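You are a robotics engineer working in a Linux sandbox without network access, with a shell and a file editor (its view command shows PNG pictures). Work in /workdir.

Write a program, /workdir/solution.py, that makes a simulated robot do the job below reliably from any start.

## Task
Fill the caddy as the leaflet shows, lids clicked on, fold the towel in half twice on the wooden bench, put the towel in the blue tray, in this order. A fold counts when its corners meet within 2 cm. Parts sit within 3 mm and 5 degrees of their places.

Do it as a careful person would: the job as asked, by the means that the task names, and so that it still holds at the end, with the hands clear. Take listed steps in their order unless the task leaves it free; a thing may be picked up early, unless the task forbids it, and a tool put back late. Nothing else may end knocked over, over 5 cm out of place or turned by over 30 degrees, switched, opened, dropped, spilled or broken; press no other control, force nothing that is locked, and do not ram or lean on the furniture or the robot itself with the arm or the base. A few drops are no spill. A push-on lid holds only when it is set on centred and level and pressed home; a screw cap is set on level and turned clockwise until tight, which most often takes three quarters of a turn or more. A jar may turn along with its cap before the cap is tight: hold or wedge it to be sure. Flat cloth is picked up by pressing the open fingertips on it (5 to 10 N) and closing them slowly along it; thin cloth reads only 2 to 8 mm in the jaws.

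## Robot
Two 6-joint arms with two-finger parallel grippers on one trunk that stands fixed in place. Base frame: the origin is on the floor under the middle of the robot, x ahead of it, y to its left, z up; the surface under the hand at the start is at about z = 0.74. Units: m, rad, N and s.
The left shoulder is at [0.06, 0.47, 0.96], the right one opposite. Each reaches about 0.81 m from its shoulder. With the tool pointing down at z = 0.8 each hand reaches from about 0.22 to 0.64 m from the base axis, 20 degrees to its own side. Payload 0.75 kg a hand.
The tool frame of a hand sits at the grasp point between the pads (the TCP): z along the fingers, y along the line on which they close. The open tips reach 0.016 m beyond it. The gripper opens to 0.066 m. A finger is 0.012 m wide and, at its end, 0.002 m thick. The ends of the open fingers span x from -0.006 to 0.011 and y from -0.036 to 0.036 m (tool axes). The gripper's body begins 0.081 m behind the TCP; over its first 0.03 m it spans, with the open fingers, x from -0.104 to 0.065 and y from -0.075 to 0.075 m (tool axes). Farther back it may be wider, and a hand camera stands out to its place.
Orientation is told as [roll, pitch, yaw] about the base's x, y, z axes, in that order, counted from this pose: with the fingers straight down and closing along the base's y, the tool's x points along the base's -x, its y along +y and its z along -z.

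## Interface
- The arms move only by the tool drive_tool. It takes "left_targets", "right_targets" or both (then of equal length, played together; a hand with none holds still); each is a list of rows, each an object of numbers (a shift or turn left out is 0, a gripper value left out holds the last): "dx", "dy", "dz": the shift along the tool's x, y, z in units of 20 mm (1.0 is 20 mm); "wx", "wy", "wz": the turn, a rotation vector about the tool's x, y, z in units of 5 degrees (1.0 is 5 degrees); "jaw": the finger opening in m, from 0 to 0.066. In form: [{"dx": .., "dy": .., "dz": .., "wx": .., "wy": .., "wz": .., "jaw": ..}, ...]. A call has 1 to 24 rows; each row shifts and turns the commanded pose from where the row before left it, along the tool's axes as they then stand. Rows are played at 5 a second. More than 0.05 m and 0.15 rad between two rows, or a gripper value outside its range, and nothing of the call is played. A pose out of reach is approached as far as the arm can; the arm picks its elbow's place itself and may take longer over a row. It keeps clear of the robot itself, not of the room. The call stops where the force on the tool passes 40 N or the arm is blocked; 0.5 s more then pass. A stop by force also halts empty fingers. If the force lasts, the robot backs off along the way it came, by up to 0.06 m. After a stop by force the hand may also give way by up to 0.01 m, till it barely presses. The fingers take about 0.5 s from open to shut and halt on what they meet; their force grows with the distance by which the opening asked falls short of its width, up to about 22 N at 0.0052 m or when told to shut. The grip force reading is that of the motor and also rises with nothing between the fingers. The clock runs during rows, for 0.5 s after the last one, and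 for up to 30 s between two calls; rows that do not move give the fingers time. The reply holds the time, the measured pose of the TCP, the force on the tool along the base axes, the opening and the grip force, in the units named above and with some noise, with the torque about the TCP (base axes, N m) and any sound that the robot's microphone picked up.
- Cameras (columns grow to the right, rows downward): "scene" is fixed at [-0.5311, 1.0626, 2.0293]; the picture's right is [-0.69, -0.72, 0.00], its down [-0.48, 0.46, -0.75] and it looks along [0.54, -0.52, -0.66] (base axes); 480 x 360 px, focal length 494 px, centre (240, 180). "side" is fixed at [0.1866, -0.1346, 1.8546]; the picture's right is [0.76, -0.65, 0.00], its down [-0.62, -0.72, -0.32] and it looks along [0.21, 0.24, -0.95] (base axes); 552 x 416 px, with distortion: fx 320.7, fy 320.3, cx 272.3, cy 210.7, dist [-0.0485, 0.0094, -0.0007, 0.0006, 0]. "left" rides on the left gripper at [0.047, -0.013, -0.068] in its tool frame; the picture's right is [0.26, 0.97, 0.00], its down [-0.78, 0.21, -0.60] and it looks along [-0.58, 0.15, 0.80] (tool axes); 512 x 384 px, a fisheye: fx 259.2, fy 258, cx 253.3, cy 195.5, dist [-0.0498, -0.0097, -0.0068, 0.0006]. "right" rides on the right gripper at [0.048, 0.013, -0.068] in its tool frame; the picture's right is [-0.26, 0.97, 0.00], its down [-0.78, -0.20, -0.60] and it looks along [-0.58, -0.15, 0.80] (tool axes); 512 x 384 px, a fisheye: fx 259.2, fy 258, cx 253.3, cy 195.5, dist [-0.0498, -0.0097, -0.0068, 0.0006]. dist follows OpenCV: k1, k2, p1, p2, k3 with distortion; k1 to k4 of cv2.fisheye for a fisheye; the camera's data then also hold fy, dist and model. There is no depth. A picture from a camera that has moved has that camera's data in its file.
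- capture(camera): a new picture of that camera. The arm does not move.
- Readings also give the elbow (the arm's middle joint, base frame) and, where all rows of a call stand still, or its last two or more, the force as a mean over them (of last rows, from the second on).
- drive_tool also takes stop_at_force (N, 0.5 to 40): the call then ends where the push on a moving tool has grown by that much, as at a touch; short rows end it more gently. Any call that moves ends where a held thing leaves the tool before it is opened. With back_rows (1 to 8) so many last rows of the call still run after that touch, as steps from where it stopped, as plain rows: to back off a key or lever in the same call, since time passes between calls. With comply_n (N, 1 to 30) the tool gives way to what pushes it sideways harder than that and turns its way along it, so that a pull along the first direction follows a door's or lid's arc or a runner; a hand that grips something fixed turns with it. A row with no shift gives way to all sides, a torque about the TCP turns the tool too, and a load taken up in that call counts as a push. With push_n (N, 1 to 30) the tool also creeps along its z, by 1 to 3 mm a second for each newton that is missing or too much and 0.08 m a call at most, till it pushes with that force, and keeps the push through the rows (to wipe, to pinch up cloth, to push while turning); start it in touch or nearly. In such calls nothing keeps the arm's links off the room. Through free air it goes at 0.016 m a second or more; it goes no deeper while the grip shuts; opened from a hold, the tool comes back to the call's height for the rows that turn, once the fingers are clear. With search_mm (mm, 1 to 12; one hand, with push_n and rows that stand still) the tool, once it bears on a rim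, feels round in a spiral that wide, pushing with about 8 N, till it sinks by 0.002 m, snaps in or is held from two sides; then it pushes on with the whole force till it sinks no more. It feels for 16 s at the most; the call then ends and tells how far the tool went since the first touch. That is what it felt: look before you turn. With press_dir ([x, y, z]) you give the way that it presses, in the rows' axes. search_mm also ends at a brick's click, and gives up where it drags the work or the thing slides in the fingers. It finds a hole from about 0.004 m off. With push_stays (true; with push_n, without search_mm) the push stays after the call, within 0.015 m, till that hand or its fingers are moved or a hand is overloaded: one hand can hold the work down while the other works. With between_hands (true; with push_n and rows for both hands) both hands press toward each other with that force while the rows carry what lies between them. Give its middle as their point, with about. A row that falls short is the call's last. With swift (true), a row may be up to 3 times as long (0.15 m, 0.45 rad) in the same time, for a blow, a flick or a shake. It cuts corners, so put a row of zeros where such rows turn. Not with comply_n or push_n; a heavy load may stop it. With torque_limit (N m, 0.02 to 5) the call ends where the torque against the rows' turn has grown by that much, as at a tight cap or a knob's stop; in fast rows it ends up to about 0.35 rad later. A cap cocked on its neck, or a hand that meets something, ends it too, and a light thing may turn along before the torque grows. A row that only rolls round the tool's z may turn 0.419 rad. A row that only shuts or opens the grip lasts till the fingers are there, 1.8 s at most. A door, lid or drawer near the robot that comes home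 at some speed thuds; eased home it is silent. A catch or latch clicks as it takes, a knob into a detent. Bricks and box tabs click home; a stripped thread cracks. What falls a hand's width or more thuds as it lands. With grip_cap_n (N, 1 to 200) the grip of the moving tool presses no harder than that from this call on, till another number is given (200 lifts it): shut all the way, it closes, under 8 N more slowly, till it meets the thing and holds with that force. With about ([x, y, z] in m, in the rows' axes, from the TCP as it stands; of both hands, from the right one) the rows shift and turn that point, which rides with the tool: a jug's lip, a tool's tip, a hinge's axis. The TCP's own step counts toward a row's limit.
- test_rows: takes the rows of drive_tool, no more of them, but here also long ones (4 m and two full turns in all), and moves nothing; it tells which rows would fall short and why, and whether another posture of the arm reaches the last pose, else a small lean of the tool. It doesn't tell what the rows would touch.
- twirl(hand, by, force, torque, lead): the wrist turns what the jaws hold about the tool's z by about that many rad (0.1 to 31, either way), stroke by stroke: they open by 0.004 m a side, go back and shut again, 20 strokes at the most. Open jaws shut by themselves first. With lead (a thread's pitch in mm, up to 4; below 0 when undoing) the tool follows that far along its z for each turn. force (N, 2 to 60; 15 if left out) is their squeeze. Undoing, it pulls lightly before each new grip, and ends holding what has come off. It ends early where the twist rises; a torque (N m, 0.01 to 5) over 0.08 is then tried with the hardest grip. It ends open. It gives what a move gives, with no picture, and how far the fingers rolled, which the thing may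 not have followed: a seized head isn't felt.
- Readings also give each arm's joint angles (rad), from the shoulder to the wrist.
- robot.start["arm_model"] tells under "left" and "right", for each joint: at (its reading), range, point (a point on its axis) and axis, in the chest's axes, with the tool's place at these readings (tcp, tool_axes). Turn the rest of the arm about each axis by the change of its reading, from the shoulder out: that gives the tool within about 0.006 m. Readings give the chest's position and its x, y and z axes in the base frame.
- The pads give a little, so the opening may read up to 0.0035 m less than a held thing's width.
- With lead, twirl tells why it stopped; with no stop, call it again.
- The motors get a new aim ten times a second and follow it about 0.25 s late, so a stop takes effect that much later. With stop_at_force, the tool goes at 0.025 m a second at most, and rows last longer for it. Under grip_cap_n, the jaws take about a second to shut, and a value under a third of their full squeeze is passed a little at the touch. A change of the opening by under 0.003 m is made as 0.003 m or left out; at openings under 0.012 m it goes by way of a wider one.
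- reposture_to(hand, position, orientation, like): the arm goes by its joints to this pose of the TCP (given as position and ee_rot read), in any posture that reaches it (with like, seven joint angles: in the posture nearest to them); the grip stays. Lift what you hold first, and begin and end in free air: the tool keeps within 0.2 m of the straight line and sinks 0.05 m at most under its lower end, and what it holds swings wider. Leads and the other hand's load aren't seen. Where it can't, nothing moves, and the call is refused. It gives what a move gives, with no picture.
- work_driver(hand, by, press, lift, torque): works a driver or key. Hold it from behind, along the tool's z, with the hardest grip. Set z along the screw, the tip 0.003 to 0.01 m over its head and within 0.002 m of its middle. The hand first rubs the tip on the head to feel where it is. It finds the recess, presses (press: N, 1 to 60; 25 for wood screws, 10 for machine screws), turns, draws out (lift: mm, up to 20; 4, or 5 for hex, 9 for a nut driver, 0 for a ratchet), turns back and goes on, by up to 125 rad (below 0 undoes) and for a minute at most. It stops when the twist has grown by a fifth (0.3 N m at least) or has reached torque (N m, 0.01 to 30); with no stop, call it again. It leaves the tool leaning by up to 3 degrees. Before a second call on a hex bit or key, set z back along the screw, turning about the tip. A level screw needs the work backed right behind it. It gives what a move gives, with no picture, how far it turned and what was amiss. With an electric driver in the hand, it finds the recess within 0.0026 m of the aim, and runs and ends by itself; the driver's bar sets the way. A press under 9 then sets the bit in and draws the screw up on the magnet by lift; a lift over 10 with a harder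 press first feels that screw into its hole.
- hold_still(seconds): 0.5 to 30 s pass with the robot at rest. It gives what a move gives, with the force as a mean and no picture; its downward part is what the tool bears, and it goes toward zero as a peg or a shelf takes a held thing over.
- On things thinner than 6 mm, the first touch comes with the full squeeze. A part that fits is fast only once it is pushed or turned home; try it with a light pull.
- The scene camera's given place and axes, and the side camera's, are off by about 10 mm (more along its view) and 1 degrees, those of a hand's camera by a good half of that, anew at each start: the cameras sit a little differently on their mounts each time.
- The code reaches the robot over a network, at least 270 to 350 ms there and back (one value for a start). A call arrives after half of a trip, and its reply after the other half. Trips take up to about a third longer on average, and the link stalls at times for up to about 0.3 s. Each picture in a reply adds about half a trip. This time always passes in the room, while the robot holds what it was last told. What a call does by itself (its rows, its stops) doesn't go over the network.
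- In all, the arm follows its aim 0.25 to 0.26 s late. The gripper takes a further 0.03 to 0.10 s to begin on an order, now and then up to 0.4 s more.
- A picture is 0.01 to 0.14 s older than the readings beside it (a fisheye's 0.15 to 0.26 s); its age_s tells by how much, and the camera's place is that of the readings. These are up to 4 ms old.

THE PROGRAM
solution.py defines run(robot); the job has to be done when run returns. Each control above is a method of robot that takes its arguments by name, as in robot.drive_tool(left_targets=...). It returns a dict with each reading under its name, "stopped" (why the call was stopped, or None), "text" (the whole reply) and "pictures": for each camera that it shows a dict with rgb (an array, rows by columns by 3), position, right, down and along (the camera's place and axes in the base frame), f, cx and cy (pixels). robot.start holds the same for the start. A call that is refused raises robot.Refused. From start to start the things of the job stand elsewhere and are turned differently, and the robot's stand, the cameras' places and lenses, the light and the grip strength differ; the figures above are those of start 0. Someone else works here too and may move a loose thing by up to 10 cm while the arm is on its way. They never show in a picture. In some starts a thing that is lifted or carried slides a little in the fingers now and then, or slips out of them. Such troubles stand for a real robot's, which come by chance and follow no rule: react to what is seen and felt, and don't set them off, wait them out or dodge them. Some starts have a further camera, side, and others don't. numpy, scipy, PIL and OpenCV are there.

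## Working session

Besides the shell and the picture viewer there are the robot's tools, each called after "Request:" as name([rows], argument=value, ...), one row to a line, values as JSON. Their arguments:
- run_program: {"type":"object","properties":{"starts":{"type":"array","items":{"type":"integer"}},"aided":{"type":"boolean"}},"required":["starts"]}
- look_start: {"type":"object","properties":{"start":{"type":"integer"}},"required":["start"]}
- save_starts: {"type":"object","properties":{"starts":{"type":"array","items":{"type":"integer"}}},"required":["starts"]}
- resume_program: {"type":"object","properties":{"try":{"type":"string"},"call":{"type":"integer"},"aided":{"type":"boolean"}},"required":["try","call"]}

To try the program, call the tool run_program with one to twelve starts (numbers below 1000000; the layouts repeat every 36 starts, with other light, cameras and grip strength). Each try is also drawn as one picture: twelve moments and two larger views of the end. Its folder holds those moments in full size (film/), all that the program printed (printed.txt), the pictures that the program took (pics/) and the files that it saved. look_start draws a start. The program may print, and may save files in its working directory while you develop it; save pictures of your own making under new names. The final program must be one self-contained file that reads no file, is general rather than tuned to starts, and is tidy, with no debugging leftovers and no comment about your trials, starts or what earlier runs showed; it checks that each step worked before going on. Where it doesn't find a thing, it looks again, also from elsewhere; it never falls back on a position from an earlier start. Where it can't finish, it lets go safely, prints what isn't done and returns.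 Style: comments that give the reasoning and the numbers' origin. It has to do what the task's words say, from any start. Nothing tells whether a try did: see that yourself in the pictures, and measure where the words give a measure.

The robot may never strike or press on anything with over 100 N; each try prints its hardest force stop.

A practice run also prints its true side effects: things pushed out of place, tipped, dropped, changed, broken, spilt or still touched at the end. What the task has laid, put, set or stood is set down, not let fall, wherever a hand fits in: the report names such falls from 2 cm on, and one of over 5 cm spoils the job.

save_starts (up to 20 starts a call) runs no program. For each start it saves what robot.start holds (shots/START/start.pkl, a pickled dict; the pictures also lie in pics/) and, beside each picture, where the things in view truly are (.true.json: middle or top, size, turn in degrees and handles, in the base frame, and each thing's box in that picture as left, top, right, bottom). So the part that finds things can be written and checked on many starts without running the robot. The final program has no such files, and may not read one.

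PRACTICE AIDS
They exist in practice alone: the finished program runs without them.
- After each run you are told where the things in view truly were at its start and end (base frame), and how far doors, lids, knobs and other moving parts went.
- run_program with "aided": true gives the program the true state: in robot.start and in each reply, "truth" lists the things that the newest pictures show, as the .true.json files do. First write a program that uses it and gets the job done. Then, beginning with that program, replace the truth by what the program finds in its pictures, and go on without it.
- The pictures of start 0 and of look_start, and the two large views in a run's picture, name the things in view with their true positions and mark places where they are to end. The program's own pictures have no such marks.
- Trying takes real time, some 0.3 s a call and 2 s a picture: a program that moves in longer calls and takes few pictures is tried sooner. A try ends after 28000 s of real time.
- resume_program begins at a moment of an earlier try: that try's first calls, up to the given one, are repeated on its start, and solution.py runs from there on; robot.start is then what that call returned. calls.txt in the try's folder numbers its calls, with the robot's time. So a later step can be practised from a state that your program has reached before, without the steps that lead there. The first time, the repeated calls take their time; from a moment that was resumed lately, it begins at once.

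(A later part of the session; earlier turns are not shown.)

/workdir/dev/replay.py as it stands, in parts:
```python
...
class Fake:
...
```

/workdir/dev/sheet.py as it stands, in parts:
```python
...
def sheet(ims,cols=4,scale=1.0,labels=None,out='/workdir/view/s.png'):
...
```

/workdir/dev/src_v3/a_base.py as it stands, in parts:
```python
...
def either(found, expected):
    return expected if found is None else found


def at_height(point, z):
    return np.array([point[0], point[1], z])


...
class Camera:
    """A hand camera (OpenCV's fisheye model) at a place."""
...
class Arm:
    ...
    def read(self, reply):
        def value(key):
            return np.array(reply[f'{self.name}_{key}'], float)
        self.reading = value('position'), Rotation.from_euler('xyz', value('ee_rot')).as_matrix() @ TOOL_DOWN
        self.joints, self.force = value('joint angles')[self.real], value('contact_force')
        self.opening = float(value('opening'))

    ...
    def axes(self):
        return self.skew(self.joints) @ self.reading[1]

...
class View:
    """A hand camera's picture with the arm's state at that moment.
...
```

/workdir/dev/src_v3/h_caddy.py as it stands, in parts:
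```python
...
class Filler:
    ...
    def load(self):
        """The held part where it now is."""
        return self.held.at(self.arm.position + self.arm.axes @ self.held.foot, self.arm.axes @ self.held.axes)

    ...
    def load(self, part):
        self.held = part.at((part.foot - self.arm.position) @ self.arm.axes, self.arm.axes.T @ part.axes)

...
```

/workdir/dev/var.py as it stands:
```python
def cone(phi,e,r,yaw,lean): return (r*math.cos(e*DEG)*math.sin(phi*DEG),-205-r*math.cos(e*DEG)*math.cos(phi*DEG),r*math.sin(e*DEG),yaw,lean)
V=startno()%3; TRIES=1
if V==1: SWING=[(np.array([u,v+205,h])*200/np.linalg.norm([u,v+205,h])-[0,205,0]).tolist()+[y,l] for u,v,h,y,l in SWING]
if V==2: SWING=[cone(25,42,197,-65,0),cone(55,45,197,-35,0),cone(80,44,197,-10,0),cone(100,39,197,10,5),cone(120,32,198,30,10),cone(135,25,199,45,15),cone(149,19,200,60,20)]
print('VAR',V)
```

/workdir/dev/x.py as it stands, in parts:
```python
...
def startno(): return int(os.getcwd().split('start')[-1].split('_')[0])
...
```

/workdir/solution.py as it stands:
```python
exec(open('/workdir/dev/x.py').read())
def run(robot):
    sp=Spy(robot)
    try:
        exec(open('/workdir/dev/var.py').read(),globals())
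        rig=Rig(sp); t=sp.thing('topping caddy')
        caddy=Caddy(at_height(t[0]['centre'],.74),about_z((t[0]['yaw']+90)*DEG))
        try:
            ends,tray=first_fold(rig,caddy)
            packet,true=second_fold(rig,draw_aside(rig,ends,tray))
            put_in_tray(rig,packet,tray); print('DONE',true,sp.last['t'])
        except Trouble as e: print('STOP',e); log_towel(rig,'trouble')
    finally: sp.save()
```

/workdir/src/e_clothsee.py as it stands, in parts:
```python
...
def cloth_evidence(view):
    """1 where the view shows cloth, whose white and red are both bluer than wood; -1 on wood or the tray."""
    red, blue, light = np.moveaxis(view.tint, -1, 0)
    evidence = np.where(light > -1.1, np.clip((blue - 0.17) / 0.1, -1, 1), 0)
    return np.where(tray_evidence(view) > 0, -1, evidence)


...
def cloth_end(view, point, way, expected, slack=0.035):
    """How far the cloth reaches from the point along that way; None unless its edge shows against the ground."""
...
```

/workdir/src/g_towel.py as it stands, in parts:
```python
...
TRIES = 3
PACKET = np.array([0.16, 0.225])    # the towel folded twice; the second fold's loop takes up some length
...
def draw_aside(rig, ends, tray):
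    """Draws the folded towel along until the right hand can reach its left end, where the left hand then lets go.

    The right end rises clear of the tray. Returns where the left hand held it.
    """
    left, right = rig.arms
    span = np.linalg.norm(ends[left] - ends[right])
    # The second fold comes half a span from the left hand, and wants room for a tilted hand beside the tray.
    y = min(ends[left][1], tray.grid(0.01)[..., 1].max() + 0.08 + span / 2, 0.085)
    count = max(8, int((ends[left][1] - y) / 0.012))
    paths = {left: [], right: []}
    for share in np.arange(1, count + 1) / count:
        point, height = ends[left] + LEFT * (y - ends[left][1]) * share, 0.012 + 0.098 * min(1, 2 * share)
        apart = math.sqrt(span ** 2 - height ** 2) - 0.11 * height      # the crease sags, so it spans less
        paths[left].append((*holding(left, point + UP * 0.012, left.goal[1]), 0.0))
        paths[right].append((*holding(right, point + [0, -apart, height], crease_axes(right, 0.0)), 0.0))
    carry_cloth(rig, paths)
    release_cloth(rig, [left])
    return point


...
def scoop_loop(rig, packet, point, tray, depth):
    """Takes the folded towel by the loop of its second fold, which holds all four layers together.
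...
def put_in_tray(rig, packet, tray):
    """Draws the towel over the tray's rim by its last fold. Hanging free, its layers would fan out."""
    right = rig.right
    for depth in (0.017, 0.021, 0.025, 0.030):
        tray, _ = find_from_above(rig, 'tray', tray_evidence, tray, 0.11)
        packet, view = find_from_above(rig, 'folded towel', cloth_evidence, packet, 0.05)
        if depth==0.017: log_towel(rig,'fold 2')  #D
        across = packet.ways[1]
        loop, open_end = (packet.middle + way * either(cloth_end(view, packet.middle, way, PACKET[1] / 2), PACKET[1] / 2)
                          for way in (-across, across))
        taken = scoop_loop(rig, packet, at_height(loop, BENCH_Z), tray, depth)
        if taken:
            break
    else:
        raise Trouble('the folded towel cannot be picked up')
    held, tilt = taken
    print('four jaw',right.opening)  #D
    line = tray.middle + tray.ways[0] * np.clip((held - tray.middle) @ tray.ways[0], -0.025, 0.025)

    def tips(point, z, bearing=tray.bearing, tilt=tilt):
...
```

View /workdir/view/s.png

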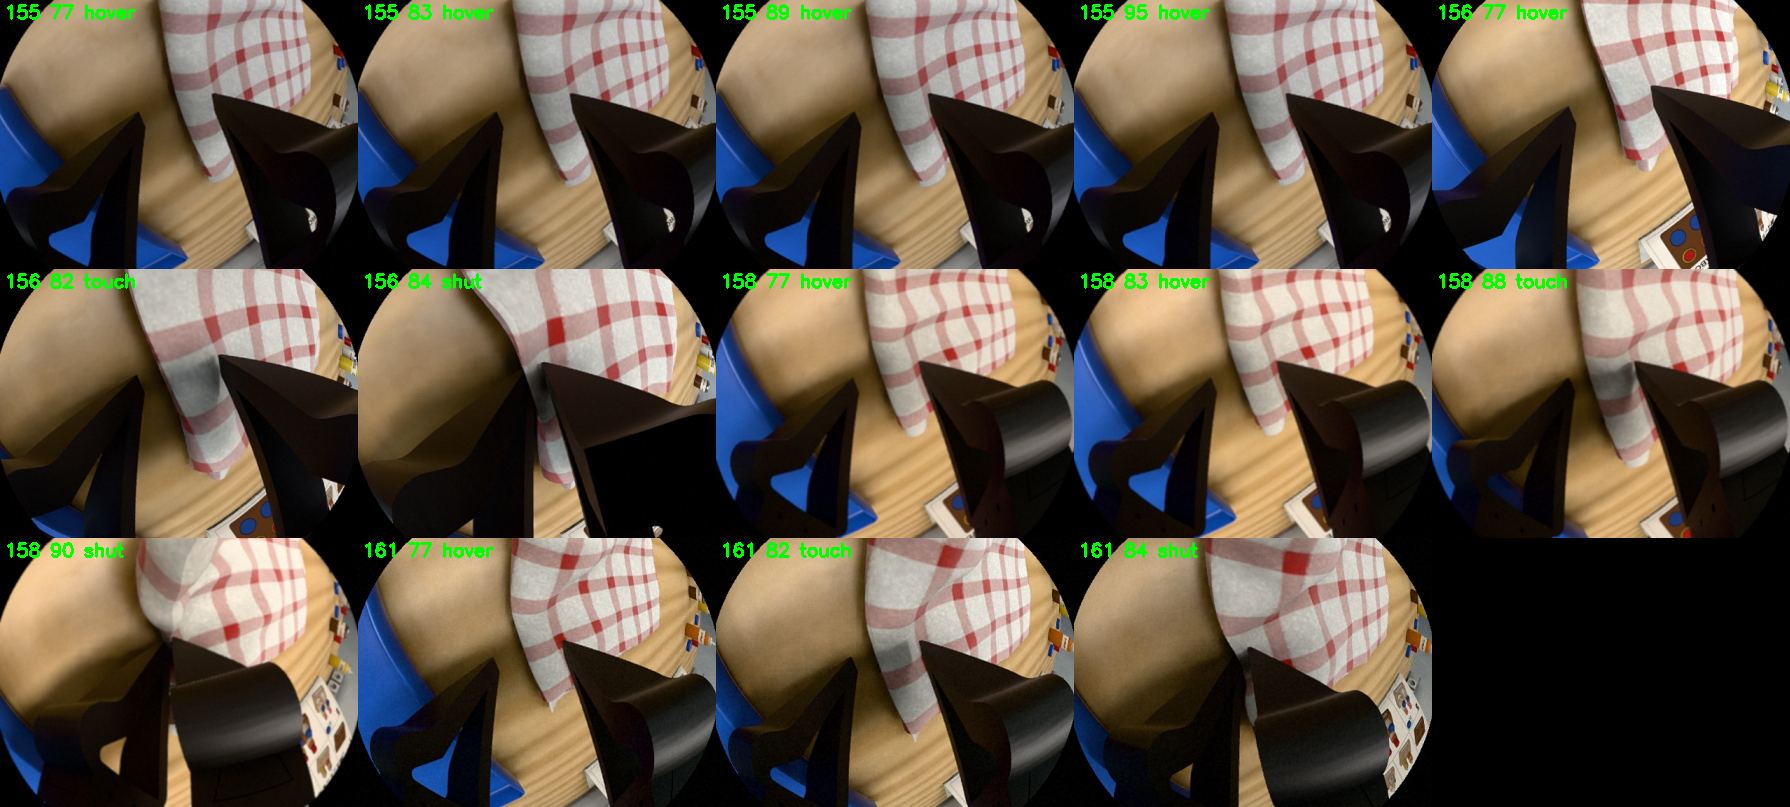

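```bash
cd /workdir/dev; cat replay.py | head -50; cat sheet.py
```

```text
# rebuilds the arms' state at the end of fold 2 of a logged run, by replaying its rows
import sys,os,pickle
exec(open('/workdir/dev/x.py').read())
class Done(Exception): pass
class Fake:
    Refused=Exception
    def __init__(s,L,n): s.L=L; s.start=L['start']; s.i=0; s.n=n; s.pics={p['call']:p for p in L['pics']}
    def __getattr__(s,name):
        def f(**kw):
            if s.i>=s.n: raise Done()
            c=s.L['log'][s.i]; s.i+=1; assert c['name']==name,(s.i,c['name'],name)
            r=dict(c['reply'])
            if name=='capture': r['pictures']={kw['camera']:s.pics[s.i]}
            return r
        return f
def freeze(rig):
    out=[]
    for a in rig.arms:
        d={k:v for k,v in vars(a).items() if k not in('robot','mount')}; d['mount']=({k:v for k,v in a.mount.lens.items() if k in('f','fy','cx','cy','dist')},a.mount.position,a.mount.axes); out.append(d)
    return out
if __name__=='__main__':
    src=open(sys.argv[1]).read().split('\n',1)[1]
    for name in sys.argv[2:]:
        d='/workdir/runs/'+name; L=pickle.load(open(d+'/log.pkl','rb')); S=pickle.load(open(d+'/state.pkl','rb'))
        os.makedirs('/tmp/r/'+name,exist_ok=True); os.chdir('/tmp/r/'+name); out=sys.stdout
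        exec(src); keep={}
        def put_in_tray(rig,p,t): keep['arms']=freeze(rig); raise Trouble('x')
        Spy.save=lambda s:None
        globals()['run'](Fake(L,10**6)); sys.stdout=out
        S['arms']=keep['arms']; pickle.dump(S,open(d+'/state.pkl','wb')); print(d,S['call'])
import sys,pickle,cv2,numpy as np
def load(run):
    import glob
    d=sorted(glob.glob(f'/workdir/runs/{run}*'))[0] if not run.startswith('/') else run
    return pickle.load(open(d+'/log.pkl','rb'))
def sheet(ims,cols=4,scale=1.0,labels=None,out='/workdir/view/s.png'):
    H=max(i.shape[0] for i in ims); W=max(i.shape[1] for i in ims); L=[]
    for k,im in enumerate(ims):
        c=np.zeros((H,W,3),np.uint8); c[:im.shape[0],:im.shape[1]]=im
        c=cv2.resize(c,None,fx=scale,fy=scale,interpolation=cv2.INTER_CUBIC if scale>1 else cv2.INTER_AREA)
        if labels: cv2.putText(c,str(labels[k]),(4,18),0,0.6,(0,255,0),2)
        L.append(c)
    while len(L)%cols: L.append(L[0]*0)
    cv2.imwrite(out,np.vstack([np.hstack(L[i:i+cols]) for i in range(0,len(L),cols)])[:,:,::-1])
if __name__=='__main__':
    L=load(sys.argv[1]); idx=eval(sys.argv[2]) if len(sys.argv)>2 else range(len(L['pics']))
    idx=[i for i in idx if i<len(L['pics'])]
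    sheet([L['pics'][i]['rgb'] for i in idx],int(sys.argv[3]) if len(sys.argv)>3 else 4,float(sys.argv[4]) if len(sys.argv)>4 else 1,[f"{i} {L['pics'][i]['tag']}" for i in idx])
```

```bash
cd /workdir/dev; cat >> x.py <<'E'
_look=Rig.look
def _spylook(rig,arm):
    v=_look(rig,arm); P=getattr(rig.robot,'pics',None)
    if isinstance(P,list) and P: P[-1]['view']=dict(wood=v.wood,position=v.camera.position,axes=v.camera.axes,hidden=np.packbits(v.hidden),tool=(v.reading[0],v.axes))
    return v
Rig.look=_spylook
def view_of(p):
    v=View.__new__(View); d=p['view']; v.rgb=p['rgb']; v.wood=d['wood']; v.hidden=np.unpackbits(d['hidden'])[:384*512].reshape(384,512)>0
    v.camera=Camera(p,d['position'],d['axes']); v.reading=d['tool']; v.axes=d['tool'][1]
    logs=np.log(cv2.GaussianBlur(v.rgb.astype(np.float32),(0,0),0.8)+8)
    v.tint=(np.dstack([logs[...,0]-logs[...,1],logs[...,2]-logs[...,1],logs.mean(-1)])-v.wood).astype(np.float32); return v
E
cat > addviews.py <<'E'
# replays logged runs with the current solution and stores the views' data in their logs
import sys,os,pickle
exec(open('/workdir/dev/replay.py').read().split("def freeze")[0])
src=open('/workdir/solution.py').read().split('\n',1)[1]; names=sys.argv[1:]; out=sys.stdout
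for name in names:
    d='/workdir/runs/'+name; L=pickle.load(open(d+'/log.pkl','rb'))
    os.makedirs('/tmp/r/'+name,exist_ok=True); os.chdir('/tmp/r/'+name)
    exec(open('/workdir/dev/x.py').read()); exec(src)
    try: globals()['run'](Fake(L,10**6))
    except Exception as e: print(e,file=out)
    sys.stdout=out; M=pickle.load(open('log.pkl','rb'))
    for a,b in zip(L['pics'],M['pics']):
        if 'view' in b: a['view']=b['view']
    pickle.dump(L,open(d+'/log.pkl','wb')); print(name,len(M['pics']),len(L['pics']))
E
time python addviews.py 063_start155 063_start156 063_start158 063_start161 063_start154 063_start159
cat > e3.py <<'E'
exec(open('/workdir/dev/x.py').read()); from sheet import *
ims=[]
for r in '063_start155 063_start156 063_start158 063_start161 063_start154 063_start159'.split():
    p=[p for p in load(r)['pics'] if p['tag']=='hover'][0]; v=view_of(p); e=cloth_evidence(v); e[v.hidden]=0
    ims+=[v.rgb,np.repeat(((e+1)*127).astype(np.uint8)[...,None],3,2)]; print(r,v.wood)
    tip=v.reading[0]+v.axes[:,2]*TIP; pts=at_height(tip,0.748)+np.arange(-0.04,0.02,0.004)[:,None]*[0,1,0]
    print(v.at(pts,v.tint)[:,1].round(2)); print(v.at(pts,v.tint)[:,2].round(1))
sheet(ims,4,0.7)
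E
python e3.py
```

```text
063_start155 49 49
063_start156 44 44
063_start158 47 47
063_start161 44 44
063_start154 49 49
063_start159 47 47
063_start155 [ 0.1657 -0.2703  4.9304]
[-0.32 -0.56 -0.65 -0.7  -0.71 -0.66 -0.59 -0.55 -0.51 -0.43 -0.38 -0.34 -0.3  -0.42 -0.45]
[-0.6 -0.9 -1.1 -1.1 -1.1 -1.1 -1.  -0.9 -0.9 -0.8 -0.8 -0.8 -0.8 -1.1 -2.1]
063_start156 [ 0.1778 -0.3221  5.1189]
[-0.25 -0.27 -0.25 -0.25 -0.28 -0.27 -0.27 -0.27 -0.22 -0.19 -0.16 -0.15 -0.15 -0.41 -0.18]
[-0.8 -0.8 -0.8 -0.8 -0.8 -0.8 -0.8 -0.8 -0.7 -0.7 -0.6 -0.6 -0.7 -1.3 -1.7]
063_start158 [ 0.2086 -0.3691  5.0737]
[-0.5  -0.51 -0.52 -0.48 -0.49 -0.31 -0.25 -0.5  -0.46 -0.44 -0.57 -0.72  0.19  0.28  0.29]
[-1.2 -1.2 -1.2 -1.2 -1.1 -0.7 -0.6 -1.1 -1.  -1.  -1.2 -1.4 -0.7 -0.3 -0.1]
063_start161 [ 0.185  -0.3541  5.0206]
[-0.53 -0.53 -0.51 -0.61 -0.51 -0.59 -0.55 -0.47 -0.42 -0.41 -0.34 -0.43 -0.75  0.31  0.29]
[-1.2 -1.2 -1.1 -1.1 -1.1 -1.1 -1.1 -1.  -0.9 -0.9 -0.9 -1.  -1.6 -0.1  0.1]
063_start154 [ 0.1727 -0.295   4.9916]
[-0.19 -0.14 -0.21 -0.19 -0.23 -0.17 -0.12 -0.23 -0.27 -0.29 -0.26 -0.25 -0.33 -0.67  0.25]
[-0.7 -0.5 -0.6 -0.6 -0.6 -0.5 -0.4 -0.6 -0.8 -0.8 -0.8 -0.9 -1.1 -1.9 -0.1]
063_start159 [ 0.1889 -0.3696  4.95  ]
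[-0.5  -0.5  -0.55 -0.57 -0.57 -0.61 -0.6  -0.58 -0.74 -0.84 -0.61  0.28  0.28  0.3   0.3 ]
[-1.  -1.  -1.1 -1.1 -1.1 -1.1 -1.1 -1.2 -1.3 -1.5 -1.9 -0.5 -0.4 -0.2 -0. ]
real	0m43.719s
user	0m44.354s
sys	0m0.947s
```

View /workdir/view/s.png

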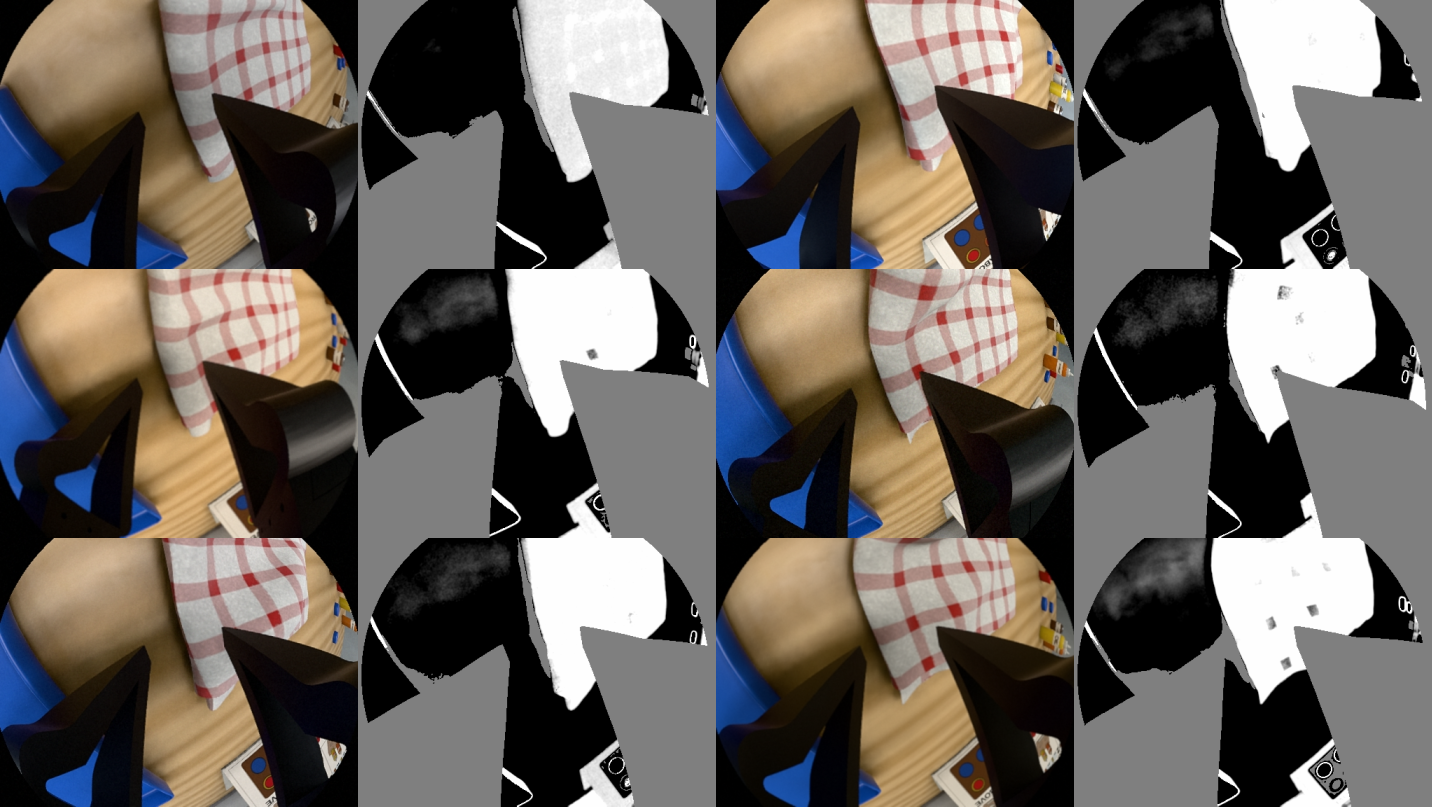

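```bash
cd /workdir; python - <<'E'
s=open('src/e_clothsee.py').read()
s=s.replace("""    evidence = np.where(light > -1.1, np.clip((blue - 0.17) / 0.1, -1, 1), 0)
""","""    telling = (light > -1.1) | ((light > -2.0) & (blue < -0.25))    # wood in deep shadow is all the yellower
    evidence = np.where(telling, np.clip((blue - 0.17) / 0.1, -1, 1), 0)
""")
open('src/e_clothsee.py','w').write(s)
s=open('src/g_towel.py').read()
s=s.replace("""        loop, open_end = (packet.middle + way * either(cloth_end(view, packet.middle, way, PACKET[1] / 2), PACKET[1] / 2)
                          for way in (-across, across))
        taken = scoop_loop(rig, packet, at_height(loop, BENCH_Z), tray, depth)
""","""        loop, open_end = (packet.middle + way * either(cloth_end(view, at_height(packet.middle, BENCH_Z + height), way,
                                                                 PACKET[1] / 2), PACKET[1] / 2)
                          for way, height in ((-across, 0.018), (across, 0.003)))
        taken = scoop_loop(rig, packet, at_height(loop, BENCH_Z), tray, depth)
""")
s=s.replace("0.012 + 0.098 * min(1, 2 * share)","0.012 + DRAW * min(1, 2 * share)")
open('src/g_towel.py','w').write(s)
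E
cat > dev/var.py <<'E'
def cone(phi,e,r,yaw,lean): return (r*math.cos(e*DEG)*math.sin(phi*DEG),-205-r*math.cos(e*DEG)*math.cos(phi*DEG),r*math.sin(e*DEG),yaw,lean)
V=startno()%3; TRIES=1; DRAW=0.098
E=[(42,45,44,39,32,25,19),(35,38,38,35,30,24,18),(32,41,44,41,34,26,19)][V]
if V==2: DRAW=0.068
SWING=[cone(p,e,r,p-90,l) for p,e,r,l in zip((25,55,80,100,120,135,149),E,(197,197,197,197,198,199,200),(0,0,0,5,10,15,20))]
print('VAR',V)
E
```

```text
(no output)
```

Request:
run_program(starts=[163,164,165,166,167,168,169,170,171,172,173,174], aided=true)

```text
start 163: the program ran to its end; ended at 170 s after 94 calls; force stops 0; side effects: none; picture: runs/064_start163/film.png
truly, at the start (base frame, m): topping caddy middle [0.329, 0.375, 0.755], turned -96.0 degrees; syrup bottle middle [0.61, 0.355, 0.799], turned 179.0 degrees; oil bottle middle [0.757, 0.495, 0.799], turned -17.0 degrees; sugar shaker middle [0.678, 0.307, 0.772], turned 10.0 degrees; cocoa shaker middle [0.486, 0.393, 0.772], turned 5.0 degrees; bottle lid middle [0.662, 0.441, 0.757], turned 15.0 degrees; bottle lid middle [0.595, 0.447, 0.757], turned 157.0 degrees; shaker lid middle [0.3, 0.545, 0.747], turned 77.0 degrees; shaker lid middle [0.515, 0.494, 0.747], turned -96.0 degrees; towel middle [0.492, 0.062, 0.741], its own corners [[0.35, -0.186, 0.741], [0.666, -0.159, 0.741], [0.629, 0.301, 0.741], [0.313, 0.274, 0.743]], 100% lying open; wooden bench top [0.56, 0.05, 0.74], turned -90.0 degrees; blue tray top [0.415, -0.315, 0.745], turned -90.0 degrees; blue tray middle [0.415, -0.315, 0.755], turned -90.0 degrees
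truly, at the end (base frame, m): topping caddy middle [0.329, 0.375, 0.755], turned -96.0 degrees; syrup bottle middle [0.61, 0.355, 0.799], turned 179.0 degrees; oil bottle middle [0.757, 0.495, 0.799], turned -17.0 degrees; sugar shaker middle [0.678, 0.307, 0.772], turned 10.0 degrees; cocoa shaker middle [0.486, 0.393, 0.772], turned 5.0 degrees; bottle lid middle [0.662, 0.441, 0.757], turned 15.0 degrees; bottle lid middle [0.595, 0.447, 0.757], turned 157.0 degrees; shaker lid middle [0.3, 0.545, 0.747], turned 77.0 degrees; shaker lid middle [0.515, 0.494, 0.747], turned -96.0 degrees; towel middle [0.382, -0.321, 0.752], its own corners [[0.442, -0.213, 0.758], [0.446, -0.217, 0.749], [0.437, -0.211, 0.763], [0.441, -0.211, 0.746]], 25% lying open; wooden bench top [0.56, 0.05, 0.74], turned -90.0 degrees; blue tray top [0.415, -0.315, 0.745], turned -90.0 degrees; blue tray middle [0.415, -0.315, 0.755], turned -90.0 degrees

start 164: the program ran to its end; ended at 155 s after 94 calls; force stops 0; side effects: none; picture: runs/064_start164/film.png
truly, at the start (base frame, m): topping caddy middle [0.31, 0.367, 0.755], turned -93.0 degrees; syrup bottle middle [0.711, 0.476, 0.799], turned -128.0 degrees; oil bottle middle [0.535, 0.419, 0.799], turned -57.0 degrees; sugar shaker middle [0.457, 0.418, 0.772], turned 120.0 degrees; cocoa shaker middle [0.474, 0.574, 0.772], turned -156.0 degrees; bottle lid middle [0.326, 0.472, 0.757], turned -164.0 degrees; bottle lid middle [0.683, 0.373, 0.757], turned -113.0 degrees; shaker lid middle [0.566, 0.345, 0.747], turned -146.0 degrees; shaker lid middle [0.639, 0.53, 0.747], turned 55.0 degrees; towel middle [0.442, 0.048, 0.741], its own corners [[0.27, -0.18, 0.741], [0.587, -0.193, 0.741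], [0.607, 0.268, 0.741], [0.291, 0.281, 0.743]], 100% lying open; wooden bench top [0.56, 0.05, 0.74], turned -90.0 degrees; blue tray top [0.415, -0.315, 0.745], turned -90.0 degrees; blue tray middle [0.415, -0.315, 0.755], turned -90.0 degrees
truly, at the end (base frame, m): topping caddy middle [0.31, 0.367, 0.755], turned -93.0 degrees; syrup bottle middle [0.711, 0.476, 0.799], turned -128.0 degrees; oil bottle middle [0.535, 0.419, 0.799], turned -57.0 degrees; sugar shaker middle [0.457, 0.418, 0.772], turned 120.0 degrees; cocoa shaker middle [0.474, 0.574, 0.772], turned -156.0 degrees; bottle lid middle [0.326, 0.472, 0.757], turned -164.0 degrees; bottle lid middle [0.683, 0.373, 0.757], turned -113.0 degrees; shaker lid middle [0.566, 0.345, 0.747], turned -146.0 degrees; shaker lid middle [0.639, 0.53, 0.747], turned 55.0 degrees; towel middle [0.398, -0.332, 0.753], its own corners [[0.476, -0.229, 0.752], [0.474, -0.225, 0.751], [0.464, -0.222, 0.747], [0.465, -0.234, 0.746]], 24% lying open; wooden bench top [0.56, 0.05, 0.74], turned -90.0 degrees; blue tray top [0.415, -0.315, 0.745], turned -90.0 degrees; blue tray middle [0.415, -0.315, 0.755], turned -90.0 degrees

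start 165: the program ran to its end; ended at 167 s after 94 calls; force stops 0; side effects: none; picture: runs/064_start165/film.png
truly, at the start (base frame, m): topping caddy middle [0.328, 0.406, 0.755], turned -91.0 degrees; syrup bottle middle [0.544, 0.368, 0.799], turned -47.0 degrees; oil bottle middle [0.639, 0.46, 0.799], turned 159.0 degrees; sugar shaker middle [0.55, 0.467, 0.772], turned 106.0 degrees; cocoa shaker middle [0.402, 0.57, 0.772], turned 111.0 degrees; bottle lid middle [0.44, 0.466, 0.757], turned -128.0 degrees; bottle lid middle [0.281, 0.536, 0.757], turned -169.0 degrees; shaker lid middle [0.443, 0.333, 0.747], turned 66.0 degrees; shaker lid middle [0.735, 0.345, 0.747], turned 89.0 degrees; towel middle [0.452, 0.054, 0.741], its own corners [[0.286, -0.179, 0.741], [0.604, -0.183, 0.741], [0.611, 0.279, 0.741], [0.294, 0.282, 0.743]], 100% lying open; wooden bench top [0.56, 0.05, 0.74], turned -90.0 degrees; blue tray top [0.415, -0.315, 0.745], turned -90.0 degrees; blue tray middle [0.415, -0.315, 0.755], turned -90.0 degrees; topping set leaflet middle [0.763, 0.067, 0.873], turned -100.0 degrees
truly, at the end (base frame, m): topping caddy middle [0.328, 0.406, 0.755], turned -91.0 degrees; syrup bottle middle [0.544, 0.368, 0.799], turned -47.0 degrees; oil bottle middle [0.639, 0.46, 0.799], turned 159.0 degrees; sugar shaker middle [0.55, 0.467, 0.772], turned 106.0 degrees; cocoa shaker middle [0.402, 0.57, 0.772], turned 111.0 degrees; bottle lid middle [0.44, 0.466, 0.757], turned -128.0 degrees; bottle lid middle [0.281, 0.536, 0.757], turned -169.0 degrees; shaker lid middle [0.443, 0.333, 0.747], turned 66.0 degrees; shaker lid middle [0.735, 0.345, 0.747], turned 89.0 degrees; towel middle [0.381, -0.327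, 0.752], its own corners [[0.446, -0.224, 0.755], [0.444, -0.221, 0.754], [0.444, -0.212, 0.76], [0.446, -0.212, 0.746]], 25% lying open; wooden bench top [0.56, 0.05, 0.74], turned -90.0 degrees; blue tray top [0.415, -0.315, 0.745], turned -90.0 degrees; blue tray middle [0.415, -0.315, 0.755], turned -90.0 degrees

start 166: the program ran to its end; ended at 164 s after 94 calls; force stops 0; side effects: none; picture: runs/064_start166/film.png
truly, at the start (base frame, m): topping caddy middle [0.393, 0.335, 0.755], turned -90.0 degrees; syrup bottle middle [0.577, 0.313, 0.799], turned 71.0 degrees; oil bottle middle [0.533, 0.416, 0.799], turned -102.0 degrees; sugar shaker middle [0.674, 0.29, 0.772], turned -31.0 degrees; cocoa shaker middle [0.591, 0.566, 0.772], turned 3.0 degrees; bottle lid middle [0.664, 0.438, 0.757], turned 148.0 degrees; bottle lid middle [0.5, 0.282, 0.757], turned -155.0 degrees; shaker lid middle [0.436, 0.478, 0.747], turned -43.0 degrees; shaker lid middle [0.329, 0.489, 0.747], turned 170.0 degrees; towel middle [0.547, 0.004, 0.741], its own corners [[0.371, -0.221, 0.741], [0.688, -0.239, 0.741], [0.717, 0.22, 0.741], [0.401, 0.239, 0.743]], 100% lying open; wooden bench top [0.61, 0.0, 0.74], turned -90.0 degrees; blue tray top [0.465, -0.365, 0.745], turned -90.0 degrees; blue tray middle [0.465, -0.365, 0.755], turned -90.0 degrees
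truly, at the end (base frame, m): topping caddy middle [0.393, 0.335, 0.755], turned -90.0 degrees; syrup bottle middle [0.577, 0.313, 0.799], turned 71.0 degrees; oil bottle middle [0.533, 0.416, 0.799], turned -102.0 degrees; sugar shaker middle [0.674, 0.29, 0.772], turned -31.0 degrees; cocoa shaker middle [0.591, 0.566, 0.772], turned 3.0 degrees; bottle lid middle [0.664, 0.438, 0.757], turned 148.0 degrees; bottle lid middle [0.5, 0.282, 0.757], turned -155.0 degrees; shaker lid middle [0.436, 0.478, 0.747], turned -43.0 degrees; shaker lid middle [0.329, 0.489, 0.747], turned 170.0 degrees; towel middle [0.448, -0.385, 0.753], its own corners [[0.535, -0.282, 0.749], [0.538, -0.288, 0.746], [0.523, -0.285, 0.748], [0.522, -0.291, 0.746]], 23% lying open; wooden bench top [0.61, 0.0, 0.74], turned -90.0 degrees; blue tray top [0.465, -0.365, 0.745], turned -90.0 degrees; blue tray middle [0.465, -0.365, 0.755], turned -90.0 degrees

start 167: the program ran to its end; ended at 170 s after 94 calls; force stops 0; side effects: none; picture: runs/064_start167/film.png
truly, at the start (base frame, m): topping caddy middle [0.337, 0.391, 0.755], turned -115.0 degrees; syrup bottle middle [0.501, 0.315, 0.799], turned 178.0 degrees; oil bottle middle [0.544, 0.429, 0.799], turned 169.0 degrees; sugar shaker middle [0.476, 0.516, 0.772], turned -165.0 degrees; cocoa shaker middle [0.68, 0.481, 0.772], turned 81.0 degrees; bottle lid middle [0.615, 0.453, 0.757], turned 131.0 degrees; bottle lid middle [0.361, 0.568, 0.757], turned 73.0 degrees; shaker lid middle [0.422, 0.59, 0.747], turned -1.0 degrees; shaker lid middle [0.645, 0.374, 0.747], turned -52.0 degrees; towel middle [0.477, 0.062, 0.741], its own corners [[0.305, -0.166, 0.741], [0.622, -0.179, 0.741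], [0.642, 0.281, 0.741], [0.327, 0.295, 0.743]], 100% lying open; wooden bench top [0.56, 0.05, 0.74], turned -90.0 degrees; blue tray top [0.415, -0.315, 0.745], turned -90.0 degrees; blue tray middle [0.415, -0.315, 0.755], turned -90.0 degrees
truly, at the end (base frame, m): topping caddy middle [0.337, 0.391, 0.755], turned -115.0 degrees; syrup bottle middle [0.501, 0.315, 0.799], turned 178.0 degrees; oil bottle middle [0.544, 0.429, 0.799], turned 169.0 degrees; sugar shaker middle [0.476, 0.516, 0.772], turned -165.0 degrees; cocoa shaker middle [0.68, 0.481, 0.772], turned 81.0 degrees; bottle lid middle [0.615, 0.453, 0.757], turned 131.0 degrees; bottle lid middle [0.361, 0.568, 0.757], turned 73.0 degrees; shaker lid middle [0.422, 0.59, 0.747], turned -1.0 degrees; shaker lid middle [0.645, 0.374, 0.747], turned -52.0 degrees; towel middle [0.381, -0.331, 0.754], its own corners [[0.454, -0.232, 0.751], [0.452, -0.236, 0.75], [0.443, -0.212, 0.758], [0.45, -0.221, 0.746]], 25% lying open; wooden bench top [0.56, 0.05, 0.74], turned -90.0 degrees; blue tray top [0.415, -0.315, 0.745], turned -90.0 degrees; blue tray middle [0.415, -0.315, 0.755], turned -90.0 degrees; topping set leaflet middle [0.647, 0.07, 0.873], turned -63.0 degrees

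start 168: the program ran to its end; ended at 167 s after 94 calls; force stops 0; side effects: none; picture: runs/064_start168/film.png
truly, at the start (base frame, m): topping caddy middle [0.322, 0.382, 0.755], turned -76.0 degrees; syrup bottle middle [0.412, 0.57, 0.799], turned -17.0 degrees; oil bottle middle [0.551, 0.331, 0.799], turned -62.0 degrees; sugar shaker middle [0.69, 0.475, 0.772], turned -8.0 degrees; cocoa shaker middle [0.598, 0.421, 0.772], turned 142.0 degrees; bottle lid middle [0.703, 0.409, 0.757], turned 116.0 degrees; bottle lid middle [0.53, 0.427, 0.757], turned 87.0 degrees; shaker lid middle [0.622, 0.587, 0.747], turned 4.0 degrees; shaker lid middle [0.678, 0.307, 0.747], turned 139.0 degrees; towel middle [0.452, 0.054, 0.741], its own corners [[0.286, -0.179, 0.741], [0.604, -0.183, 0.741], [0.611, 0.279, 0.741], [0.294, 0.282, 0.743]], 100% lying open; wooden bench top [0.56, 0.05, 0.74], turned -90.0 degrees; blue tray top [0.415, -0.315, 0.745], turned -90.0 degrees; blue tray middle [0.415, -0.315, 0.755], turned -90.0 degrees
truly, at the end (base frame, m): topping caddy middle [0.322, 0.382, 0.755], turned -76.0 degrees; syrup bottle middle [0.412, 0.57, 0.799], turned -17.0 degrees; oil bottle middle [0.551, 0.331, 0.799], turned -62.0 degrees; sugar shaker middle [0.69, 0.475, 0.772], turned -8.0 degrees; cocoa shaker middle [0.598, 0.421, 0.772], turned 142.0 degrees; bottle lid middle [0.703, 0.409, 0.757], turned 116.0 degrees; bottle lid middle [0.53, 0.427, 0.757], turned 87.0 degrees; shaker lid middle [0.622, 0.587, 0.747], turned 4.0 degrees; shaker lid middle [0.678, 0.307, 0.747], turned 139.0 degrees; towel middle [0.378, -0.327, 0.752], its own corners [[0.448, -0.223, 0.752], [0.445, -0.214, 0.752], [0.448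, -0.218, 0.748], [0.451, -0.225, 0.746]], 23% lying open; wooden bench top [0.56, 0.05, 0.74], turned -90.0 degrees; blue tray top [0.415, -0.315, 0.745], turned -90.0 degrees; blue tray middle [0.415, -0.315, 0.755], turned -90.0 degrees

start 169: the program ran to its end; ended at 170 s after 94 calls; force stops 0; side effects: none; picture: runs/064_start169/film.png
truly, at the start (base frame, m): topping caddy middle [0.358, 0.368, 0.755], turned -86.0 degrees; syrup bottle middle [0.743, 0.449, 0.799], turned -123.0 degrees; oil bottle middle [0.589, 0.397, 0.799], turned -176.0 degrees; sugar shaker middle [0.635, 0.474, 0.772], turned 48.0 degrees; cocoa shaker middle [0.34, 0.549, 0.772], turned 158.0 degrees; bottle lid middle [0.564, 0.576, 0.757], turned -1.0 degrees; bottle lid middle [0.473, 0.363, 0.757], turned -87.0 degrees; shaker lid middle [0.493, 0.545, 0.747], turned -47.0 degrees; shaker lid middle [0.667, 0.552, 0.747], turned 90.0 degrees; towel middle [0.474, 0.071, 0.741], its own corners [[0.303, -0.157, 0.741], [0.619, -0.17, 0.741], [0.64, 0.291, 0.741], [0.325, 0.298, 0.754]], 100% lying open; wooden bench top [0.56, 0.05, 0.74], turned -90.0 degrees; blue tray top [0.415, -0.315, 0.745], turned -90.0 degrees; blue tray middle [0.415, -0.315, 0.755], turned -90.0 degrees
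truly, at the end (base frame, m): topping caddy middle [0.358, 0.368, 0.755], turned -86.0 degrees; syrup bottle middle [0.743, 0.449, 0.799], turned -123.0 degrees; oil bottle middle [0.589, 0.397, 0.799], turned -176.0 degrees; sugar shaker middle [0.635, 0.474, 0.772], turned 48.0 degrees; cocoa shaker middle [0.34, 0.549, 0.772], turned 158.0 degrees; bottle lid middle [0.564, 0.576, 0.757], turned -1.0 degrees; bottle lid middle [0.473, 0.363, 0.757], turned -87.0 degrees; shaker lid middle [0.493, 0.545, 0.747], turned -47.0 degrees; shaker lid middle [0.667, 0.552, 0.747], turned 90.0 degrees; towel middle [0.382, -0.328, 0.752], its own corners [[0.451, -0.227, 0.754], [0.454, -0.226, 0.752], [0.444, -0.212, 0.76], [0.445, -0.212, 0.75]], 25% lying open; wooden bench top [0.56, 0.05, 0.74], turned -90.0 degrees; blue tray top [0.415, -0.315, 0.745], turned -90.0 degrees; blue tray middle [0.415, -0.315, 0.755], turned -90.0 degrees

start 170: the program ran to its end; ended at 157 s after 94 calls; force stops 0; side effects: none; picture: runs/064_start170/film.png
truly, at the start (base frame, m): topping caddy middle [0.359, 0.385, 0.755], turned -91.0 degrees; syrup bottle middle [0.441, 0.527, 0.799], turned -64.0 degrees; oil bottle middle [0.483, 0.385, 0.799], turned 30.0 degrees; sugar shaker middle [0.732, 0.539, 0.772], turned -57.0 degrees; cocoa shaker middle [0.722, 0.312, 0.772], turned -133.0 degrees; bottle lid middle [0.444, 0.627, 0.757], turned 66.0 degrees; bottle lid middle [0.506, 0.32, 0.757], turned -22.0 degrees; shaker lid middle [0.359, 0.54, 0.747], turned -98.0 degrees; shaker lid middle [0.604, 0.439, 0.747], turned -49.0 degrees; towel middle [0.452, 0.054, 0.741], its own corners [[0.286, -0.179, 0.741], [0.604, -0.183, 0.741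], [0.611, 0.279, 0.741], [0.294, 0.282, 0.743]], 100% lying open; wooden bench top [0.56, 0.05, 0.74], turned -90.0 degrees; blue tray top [0.415, -0.315, 0.745], turned -90.0 degrees; blue tray middle [0.415, -0.315, 0.755], turned -90.0 degrees
truly, at the end (base frame, m): topping caddy middle [0.359, 0.385, 0.755], turned -91.0 degrees; syrup bottle middle [0.441, 0.527, 0.799], turned -64.0 degrees; oil bottle middle [0.483, 0.385, 0.799], turned 30.0 degrees; sugar shaker middle [0.732, 0.539, 0.772], turned -57.0 degrees; cocoa shaker middle [0.722, 0.312, 0.772], turned -133.0 degrees; bottle lid middle [0.444, 0.627, 0.757], turned 66.0 degrees; bottle lid middle [0.506, 0.32, 0.757], turned -22.0 degrees; shaker lid middle [0.359, 0.54, 0.747], turned -98.0 degrees; shaker lid middle [0.604, 0.439, 0.747], turned -49.0 degrees; towel middle [0.375, -0.337, 0.754], its own corners [[0.442, -0.241, 0.752], [0.444, -0.238, 0.75], [0.437, -0.224, 0.748], [0.438, -0.228, 0.746]], 23% lying open; wooden bench top [0.56, 0.05, 0.74], turned -90.0 degrees; blue tray top [0.415, -0.315, 0.745], turned -90.0 degrees; blue tray middle [0.415, -0.315, 0.755], turned -90.0 degrees

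start 171: the program ran to its end; ended at 165 s after 94 calls; force stops 0; side effects: none; picture: runs/064_start171/film.png
truly, at the start (base frame, m): topping caddy middle [0.274, 0.355, 0.755], turned -92.0 degrees; syrup bottle middle [0.676, 0.338, 0.799], turned -69.0 degrees; oil bottle middle [0.294, 0.467, 0.799], turned -145.0 degrees; sugar shaker middle [0.663, 0.256, 0.772], turned -96.0 degrees; cocoa shaker middle [0.612, 0.525, 0.772], turned 117.0 degrees; bottle lid middle [0.546, 0.45, 0.757], turned 2.0 degrees; bottle lid middle [0.733, 0.297, 0.757], turned -2.0 degrees; shaker lid middle [0.398, 0.367, 0.747], turned -124.0 degrees; shaker lid middle [0.56, 0.326, 0.747], turned -148.0 degrees; towel middle [0.455, 0.017, 0.741], its own corners [[0.285, -0.212, 0.741], [0.601, -0.223, 0.741], [0.617, 0.237, 0.747], [0.302, 0.248, 0.743]], 100% lying open; wooden bench top [0.51, 0.0, 0.74], turned -90.0 degrees; blue tray top [0.365, -0.365, 0.745], turned -90.0 degrees
truly, at the end (base frame, m): topping caddy middle [0.274, 0.355, 0.755], turned -92.0 degrees; syrup bottle middle [0.676, 0.338, 0.799], turned -69.0 degrees; oil bottle middle [0.294, 0.467, 0.799], turned -145.0 degrees; sugar shaker middle [0.663, 0.256, 0.772], turned -96.0 degrees; cocoa shaker middle [0.612, 0.525, 0.772], turned 117.0 degrees; bottle lid middle [0.546, 0.45, 0.757], turned 2.0 degrees; bottle lid middle [0.733, 0.297, 0.757], turned -2.0 degrees; shaker lid middle [0.398, 0.367, 0.747], turned -124.0 degrees; shaker lid middle [0.56, 0.326, 0.747], turned -148.0 degrees; towel middle [0.359, -0.372, 0.752], its own corners [[0.433, -0.262, 0.752], [0.432, -0.262, 0.75], [0.425, -0.262, 0.748], [0.425, -0.27, 0.746]], 25% lying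 open; wooden bench top [0.51, 0.0, 0.74], turned -90.0 degrees; blue tray top [0.365, -0.365, 0.745], turned -90.0 degrees; blue tray middle [0.365, -0.365, 0.755], turned -90.0 degrees

start 172: the program ran to its end; ended at 157 s after 94 calls; force stops 0; side effects: none; picture: runs/064_start172/film.png
truly, at the start (base frame, m): topping caddy middle [0.358, 0.353, 0.755], turned -87.0 degrees; syrup bottle middle [0.467, 0.575, 0.799], turned 156.0 degrees; oil bottle middle [0.572, 0.386, 0.799], turned -76.0 degrees; sugar shaker middle [0.606, 0.456, 0.772], turned -174.0 degrees; cocoa shaker middle [0.64, 0.339, 0.772], turned -35.0 degrees; bottle lid middle [0.622, 0.272, 0.757], turned -58.0 degrees; bottle lid middle [0.477, 0.36, 0.757], turned -65.0 degrees; shaker lid middle [0.778, 0.401, 0.747], turned 96.0 degrees; shaker lid middle [0.518, 0.478, 0.747], turned 2.0 degrees; towel middle [0.463, 0.008, 0.741], its own corners [[0.314, -0.236, 0.741], [0.631, -0.217, 0.741], [0.606, 0.243, 0.741], [0.289, 0.224, 0.743]], 100% lying open; wooden bench top [0.61, 0.0, 0.74], turned -90.0 degrees; blue tray top [0.465, -0.365, 0.745], turned -90.0 degrees; blue tray middle [0.465, -0.365, 0.755], turned -90.0 degrees
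truly, at the end (base frame, m): topping caddy middle [0.358, 0.353, 0.755], turned -87.0 degrees; syrup bottle middle [0.467, 0.575, 0.799], turned 156.0 degrees; oil bottle middle [0.572, 0.386, 0.799], turned -76.0 degrees; sugar shaker middle [0.606, 0.456, 0.772], turned -174.0 degrees; cocoa shaker middle [0.64, 0.339, 0.772], turned -35.0 degrees; bottle lid middle [0.622, 0.272, 0.757], turned -58.0 degrees; bottle lid middle [0.477, 0.36, 0.757], turned -65.0 degrees; shaker lid middle [0.778, 0.401, 0.747], turned 96.0 degrees; shaker lid middle [0.518, 0.478, 0.747], turned 2.0 degrees; towel middle [0.434, -0.374, 0.751], its own corners [[0.499, -0.262, 0.753], [0.501, -0.262, 0.752], [0.502, -0.263, 0.748], [0.504, -0.27, 0.746]], 24% lying open; wooden bench top [0.61, 0.0, 0.74], turned -90.0 degrees; blue tray top [0.465, -0.365, 0.745], turned -90.0 degrees; blue tray middle [0.465, -0.365, 0.755], turned -90.0 degrees

start 173: the program ran to its end; ended at 151 s after 94 calls; force stops 0; side effects: none; picture: runs/064_start173/film.png
truly, at the start (base frame, m): topping caddy middle [0.384, 0.378, 0.755], turned -91.0 degrees; syrup bottle middle [0.748, 0.291, 0.799], turned -55.0 degrees; oil bottle middle [0.543, 0.476, 0.799], turned 102.0 degrees; sugar shaker middle [0.536, 0.375, 0.772], turned 158.0 degrees; cocoa shaker middle [0.495, 0.287, 0.772], turned -67.0 degrees; bottle lid middle [0.601, 0.413, 0.757], turned 83.0 degrees; bottle lid middle [0.63, 0.324, 0.757], turned -117.0 degrees; shaker lid middle [0.429, 0.537, 0.747], turned 168.0 degrees; shaker lid middle [0.702, 0.366, 0.747], turned -146.0 degrees; towel middle [0.531, -0.008, 0.741], its own corners [[0.368, -0.243, 0.741], [0.685, -0.243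, 0.741], [0.688, 0.218, 0.741], [0.371, 0.219, 0.743]], 100% lying open; wooden bench top [0.61, 0.0, 0.74], turned -90.0 degrees; blue tray top [0.465, -0.365, 0.745], turned -90.0 degrees; blue tray middle [0.465, -0.365, 0.755], turned -90.0 degrees
truly, at the end (base frame, m): topping caddy middle [0.384, 0.378, 0.755], turned -91.0 degrees; syrup bottle middle [0.748, 0.291, 0.799], turned -55.0 degrees; oil bottle middle [0.543, 0.476, 0.799], turned 102.0 degrees; sugar shaker middle [0.536, 0.375, 0.772], turned 158.0 degrees; cocoa shaker middle [0.495, 0.287, 0.772], turned -67.0 degrees; bottle lid middle [0.601, 0.413, 0.757], turned 83.0 degrees; bottle lid middle [0.63, 0.324, 0.757], turned -117.0 degrees; shaker lid middle [0.429, 0.537, 0.747], turned 168.0 degrees; shaker lid middle [0.702, 0.366, 0.747], turned -146.0 degrees; towel middle [0.439, -0.373, 0.752], its own corners [[0.52, -0.271, 0.751], [0.523, -0.27, 0.75], [0.518, -0.27, 0.747], [0.519, -0.279, 0.746]], 24% lying open; wooden bench top [0.61, 0.0, 0.74], turned -90.0 degrees; blue tray top [0.465, -0.365, 0.745], turned -90.0 degrees; blue tray middle [0.465, -0.365, 0.755], turned -90.0 degrees

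start 174: the program ran to its end; ended at 161 s after 94 calls; force stops 0; side effects: none; picture: runs/064_start174/film.png
truly, at the start (base frame, m): topping caddy middle [0.368, 0.389, 0.755], turned -124.0 degrees; syrup bottle middle [0.573, 0.321, 0.799], turned 126.0 degrees; oil bottle middle [0.389, 0.575, 0.799], turned 29.0 degrees; sugar shaker middle [0.623, 0.617, 0.772], turned 21.0 degrees; cocoa shaker middle [0.744, 0.36, 0.772], turned -74.0 degrees; bottle lid middle [0.617, 0.438, 0.757], turned -2.0 degrees; bottle lid middle [0.524, 0.43, 0.757], turned 34.0 degrees; shaker lid middle [0.682, 0.288, 0.747], turned -2.0 degrees; shaker lid middle [0.705, 0.45, 0.747], turned -22.0 degrees; towel middle [0.432, 0.06, 0.741], its own corners [[0.271, -0.176, 0.741], [0.588, -0.174, 0.741], [0.587, 0.287, 0.741], [0.27, 0.286, 0.743]], 100% lying open; wooden bench top [0.56, 0.05, 0.74], turned -90.0 degrees; blue tray top [0.415, -0.315, 0.745], turned -90.0 degrees; blue tray middle [0.415, -0.315, 0.755], turned -90.0 degrees; topping set leaflet middle [0.776, -0.01, 0.873], turned -94.0 degrees
truly, at the end (base frame, m): topping caddy middle [0.368, 0.389, 0.755], turned -124.0 degrees; syrup bottle middle [0.573, 0.321, 0.799], turned 126.0 degrees; oil bottle middle [0.389, 0.575, 0.799], turned 29.0 degrees; sugar shaker middle [0.623, 0.617, 0.772], turned 21.0 degrees; cocoa shaker middle [0.744, 0.36, 0.772], turned -74.0 degrees; bottle lid middle [0.617, 0.438, 0.757], turned -2.0 degrees; bottle lid middle [0.524, 0.43, 0.757], turned 34.0 degrees; shaker lid middle [0.682, 0.288, 0.747], turned -2.0 degrees; shaker lid middle [0.705, 0.45, 0.747], turned -22.0 degrees; towel middle [0.384, -0.329, 0.753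], its own corners [[0.453, -0.217, 0.752], [0.453, -0.221, 0.751], [0.457, -0.223, 0.747], [0.458, -0.229, 0.746]], 24% lying open; wooden bench top [0.56, 0.05, 0.74], turned -90.0 degrees; blue tray top [0.415, -0.315, 0.745], turned -90.0 degrees; blue tray middle [0.415, -0.315, 0.755], turned -90.0 degrees
```

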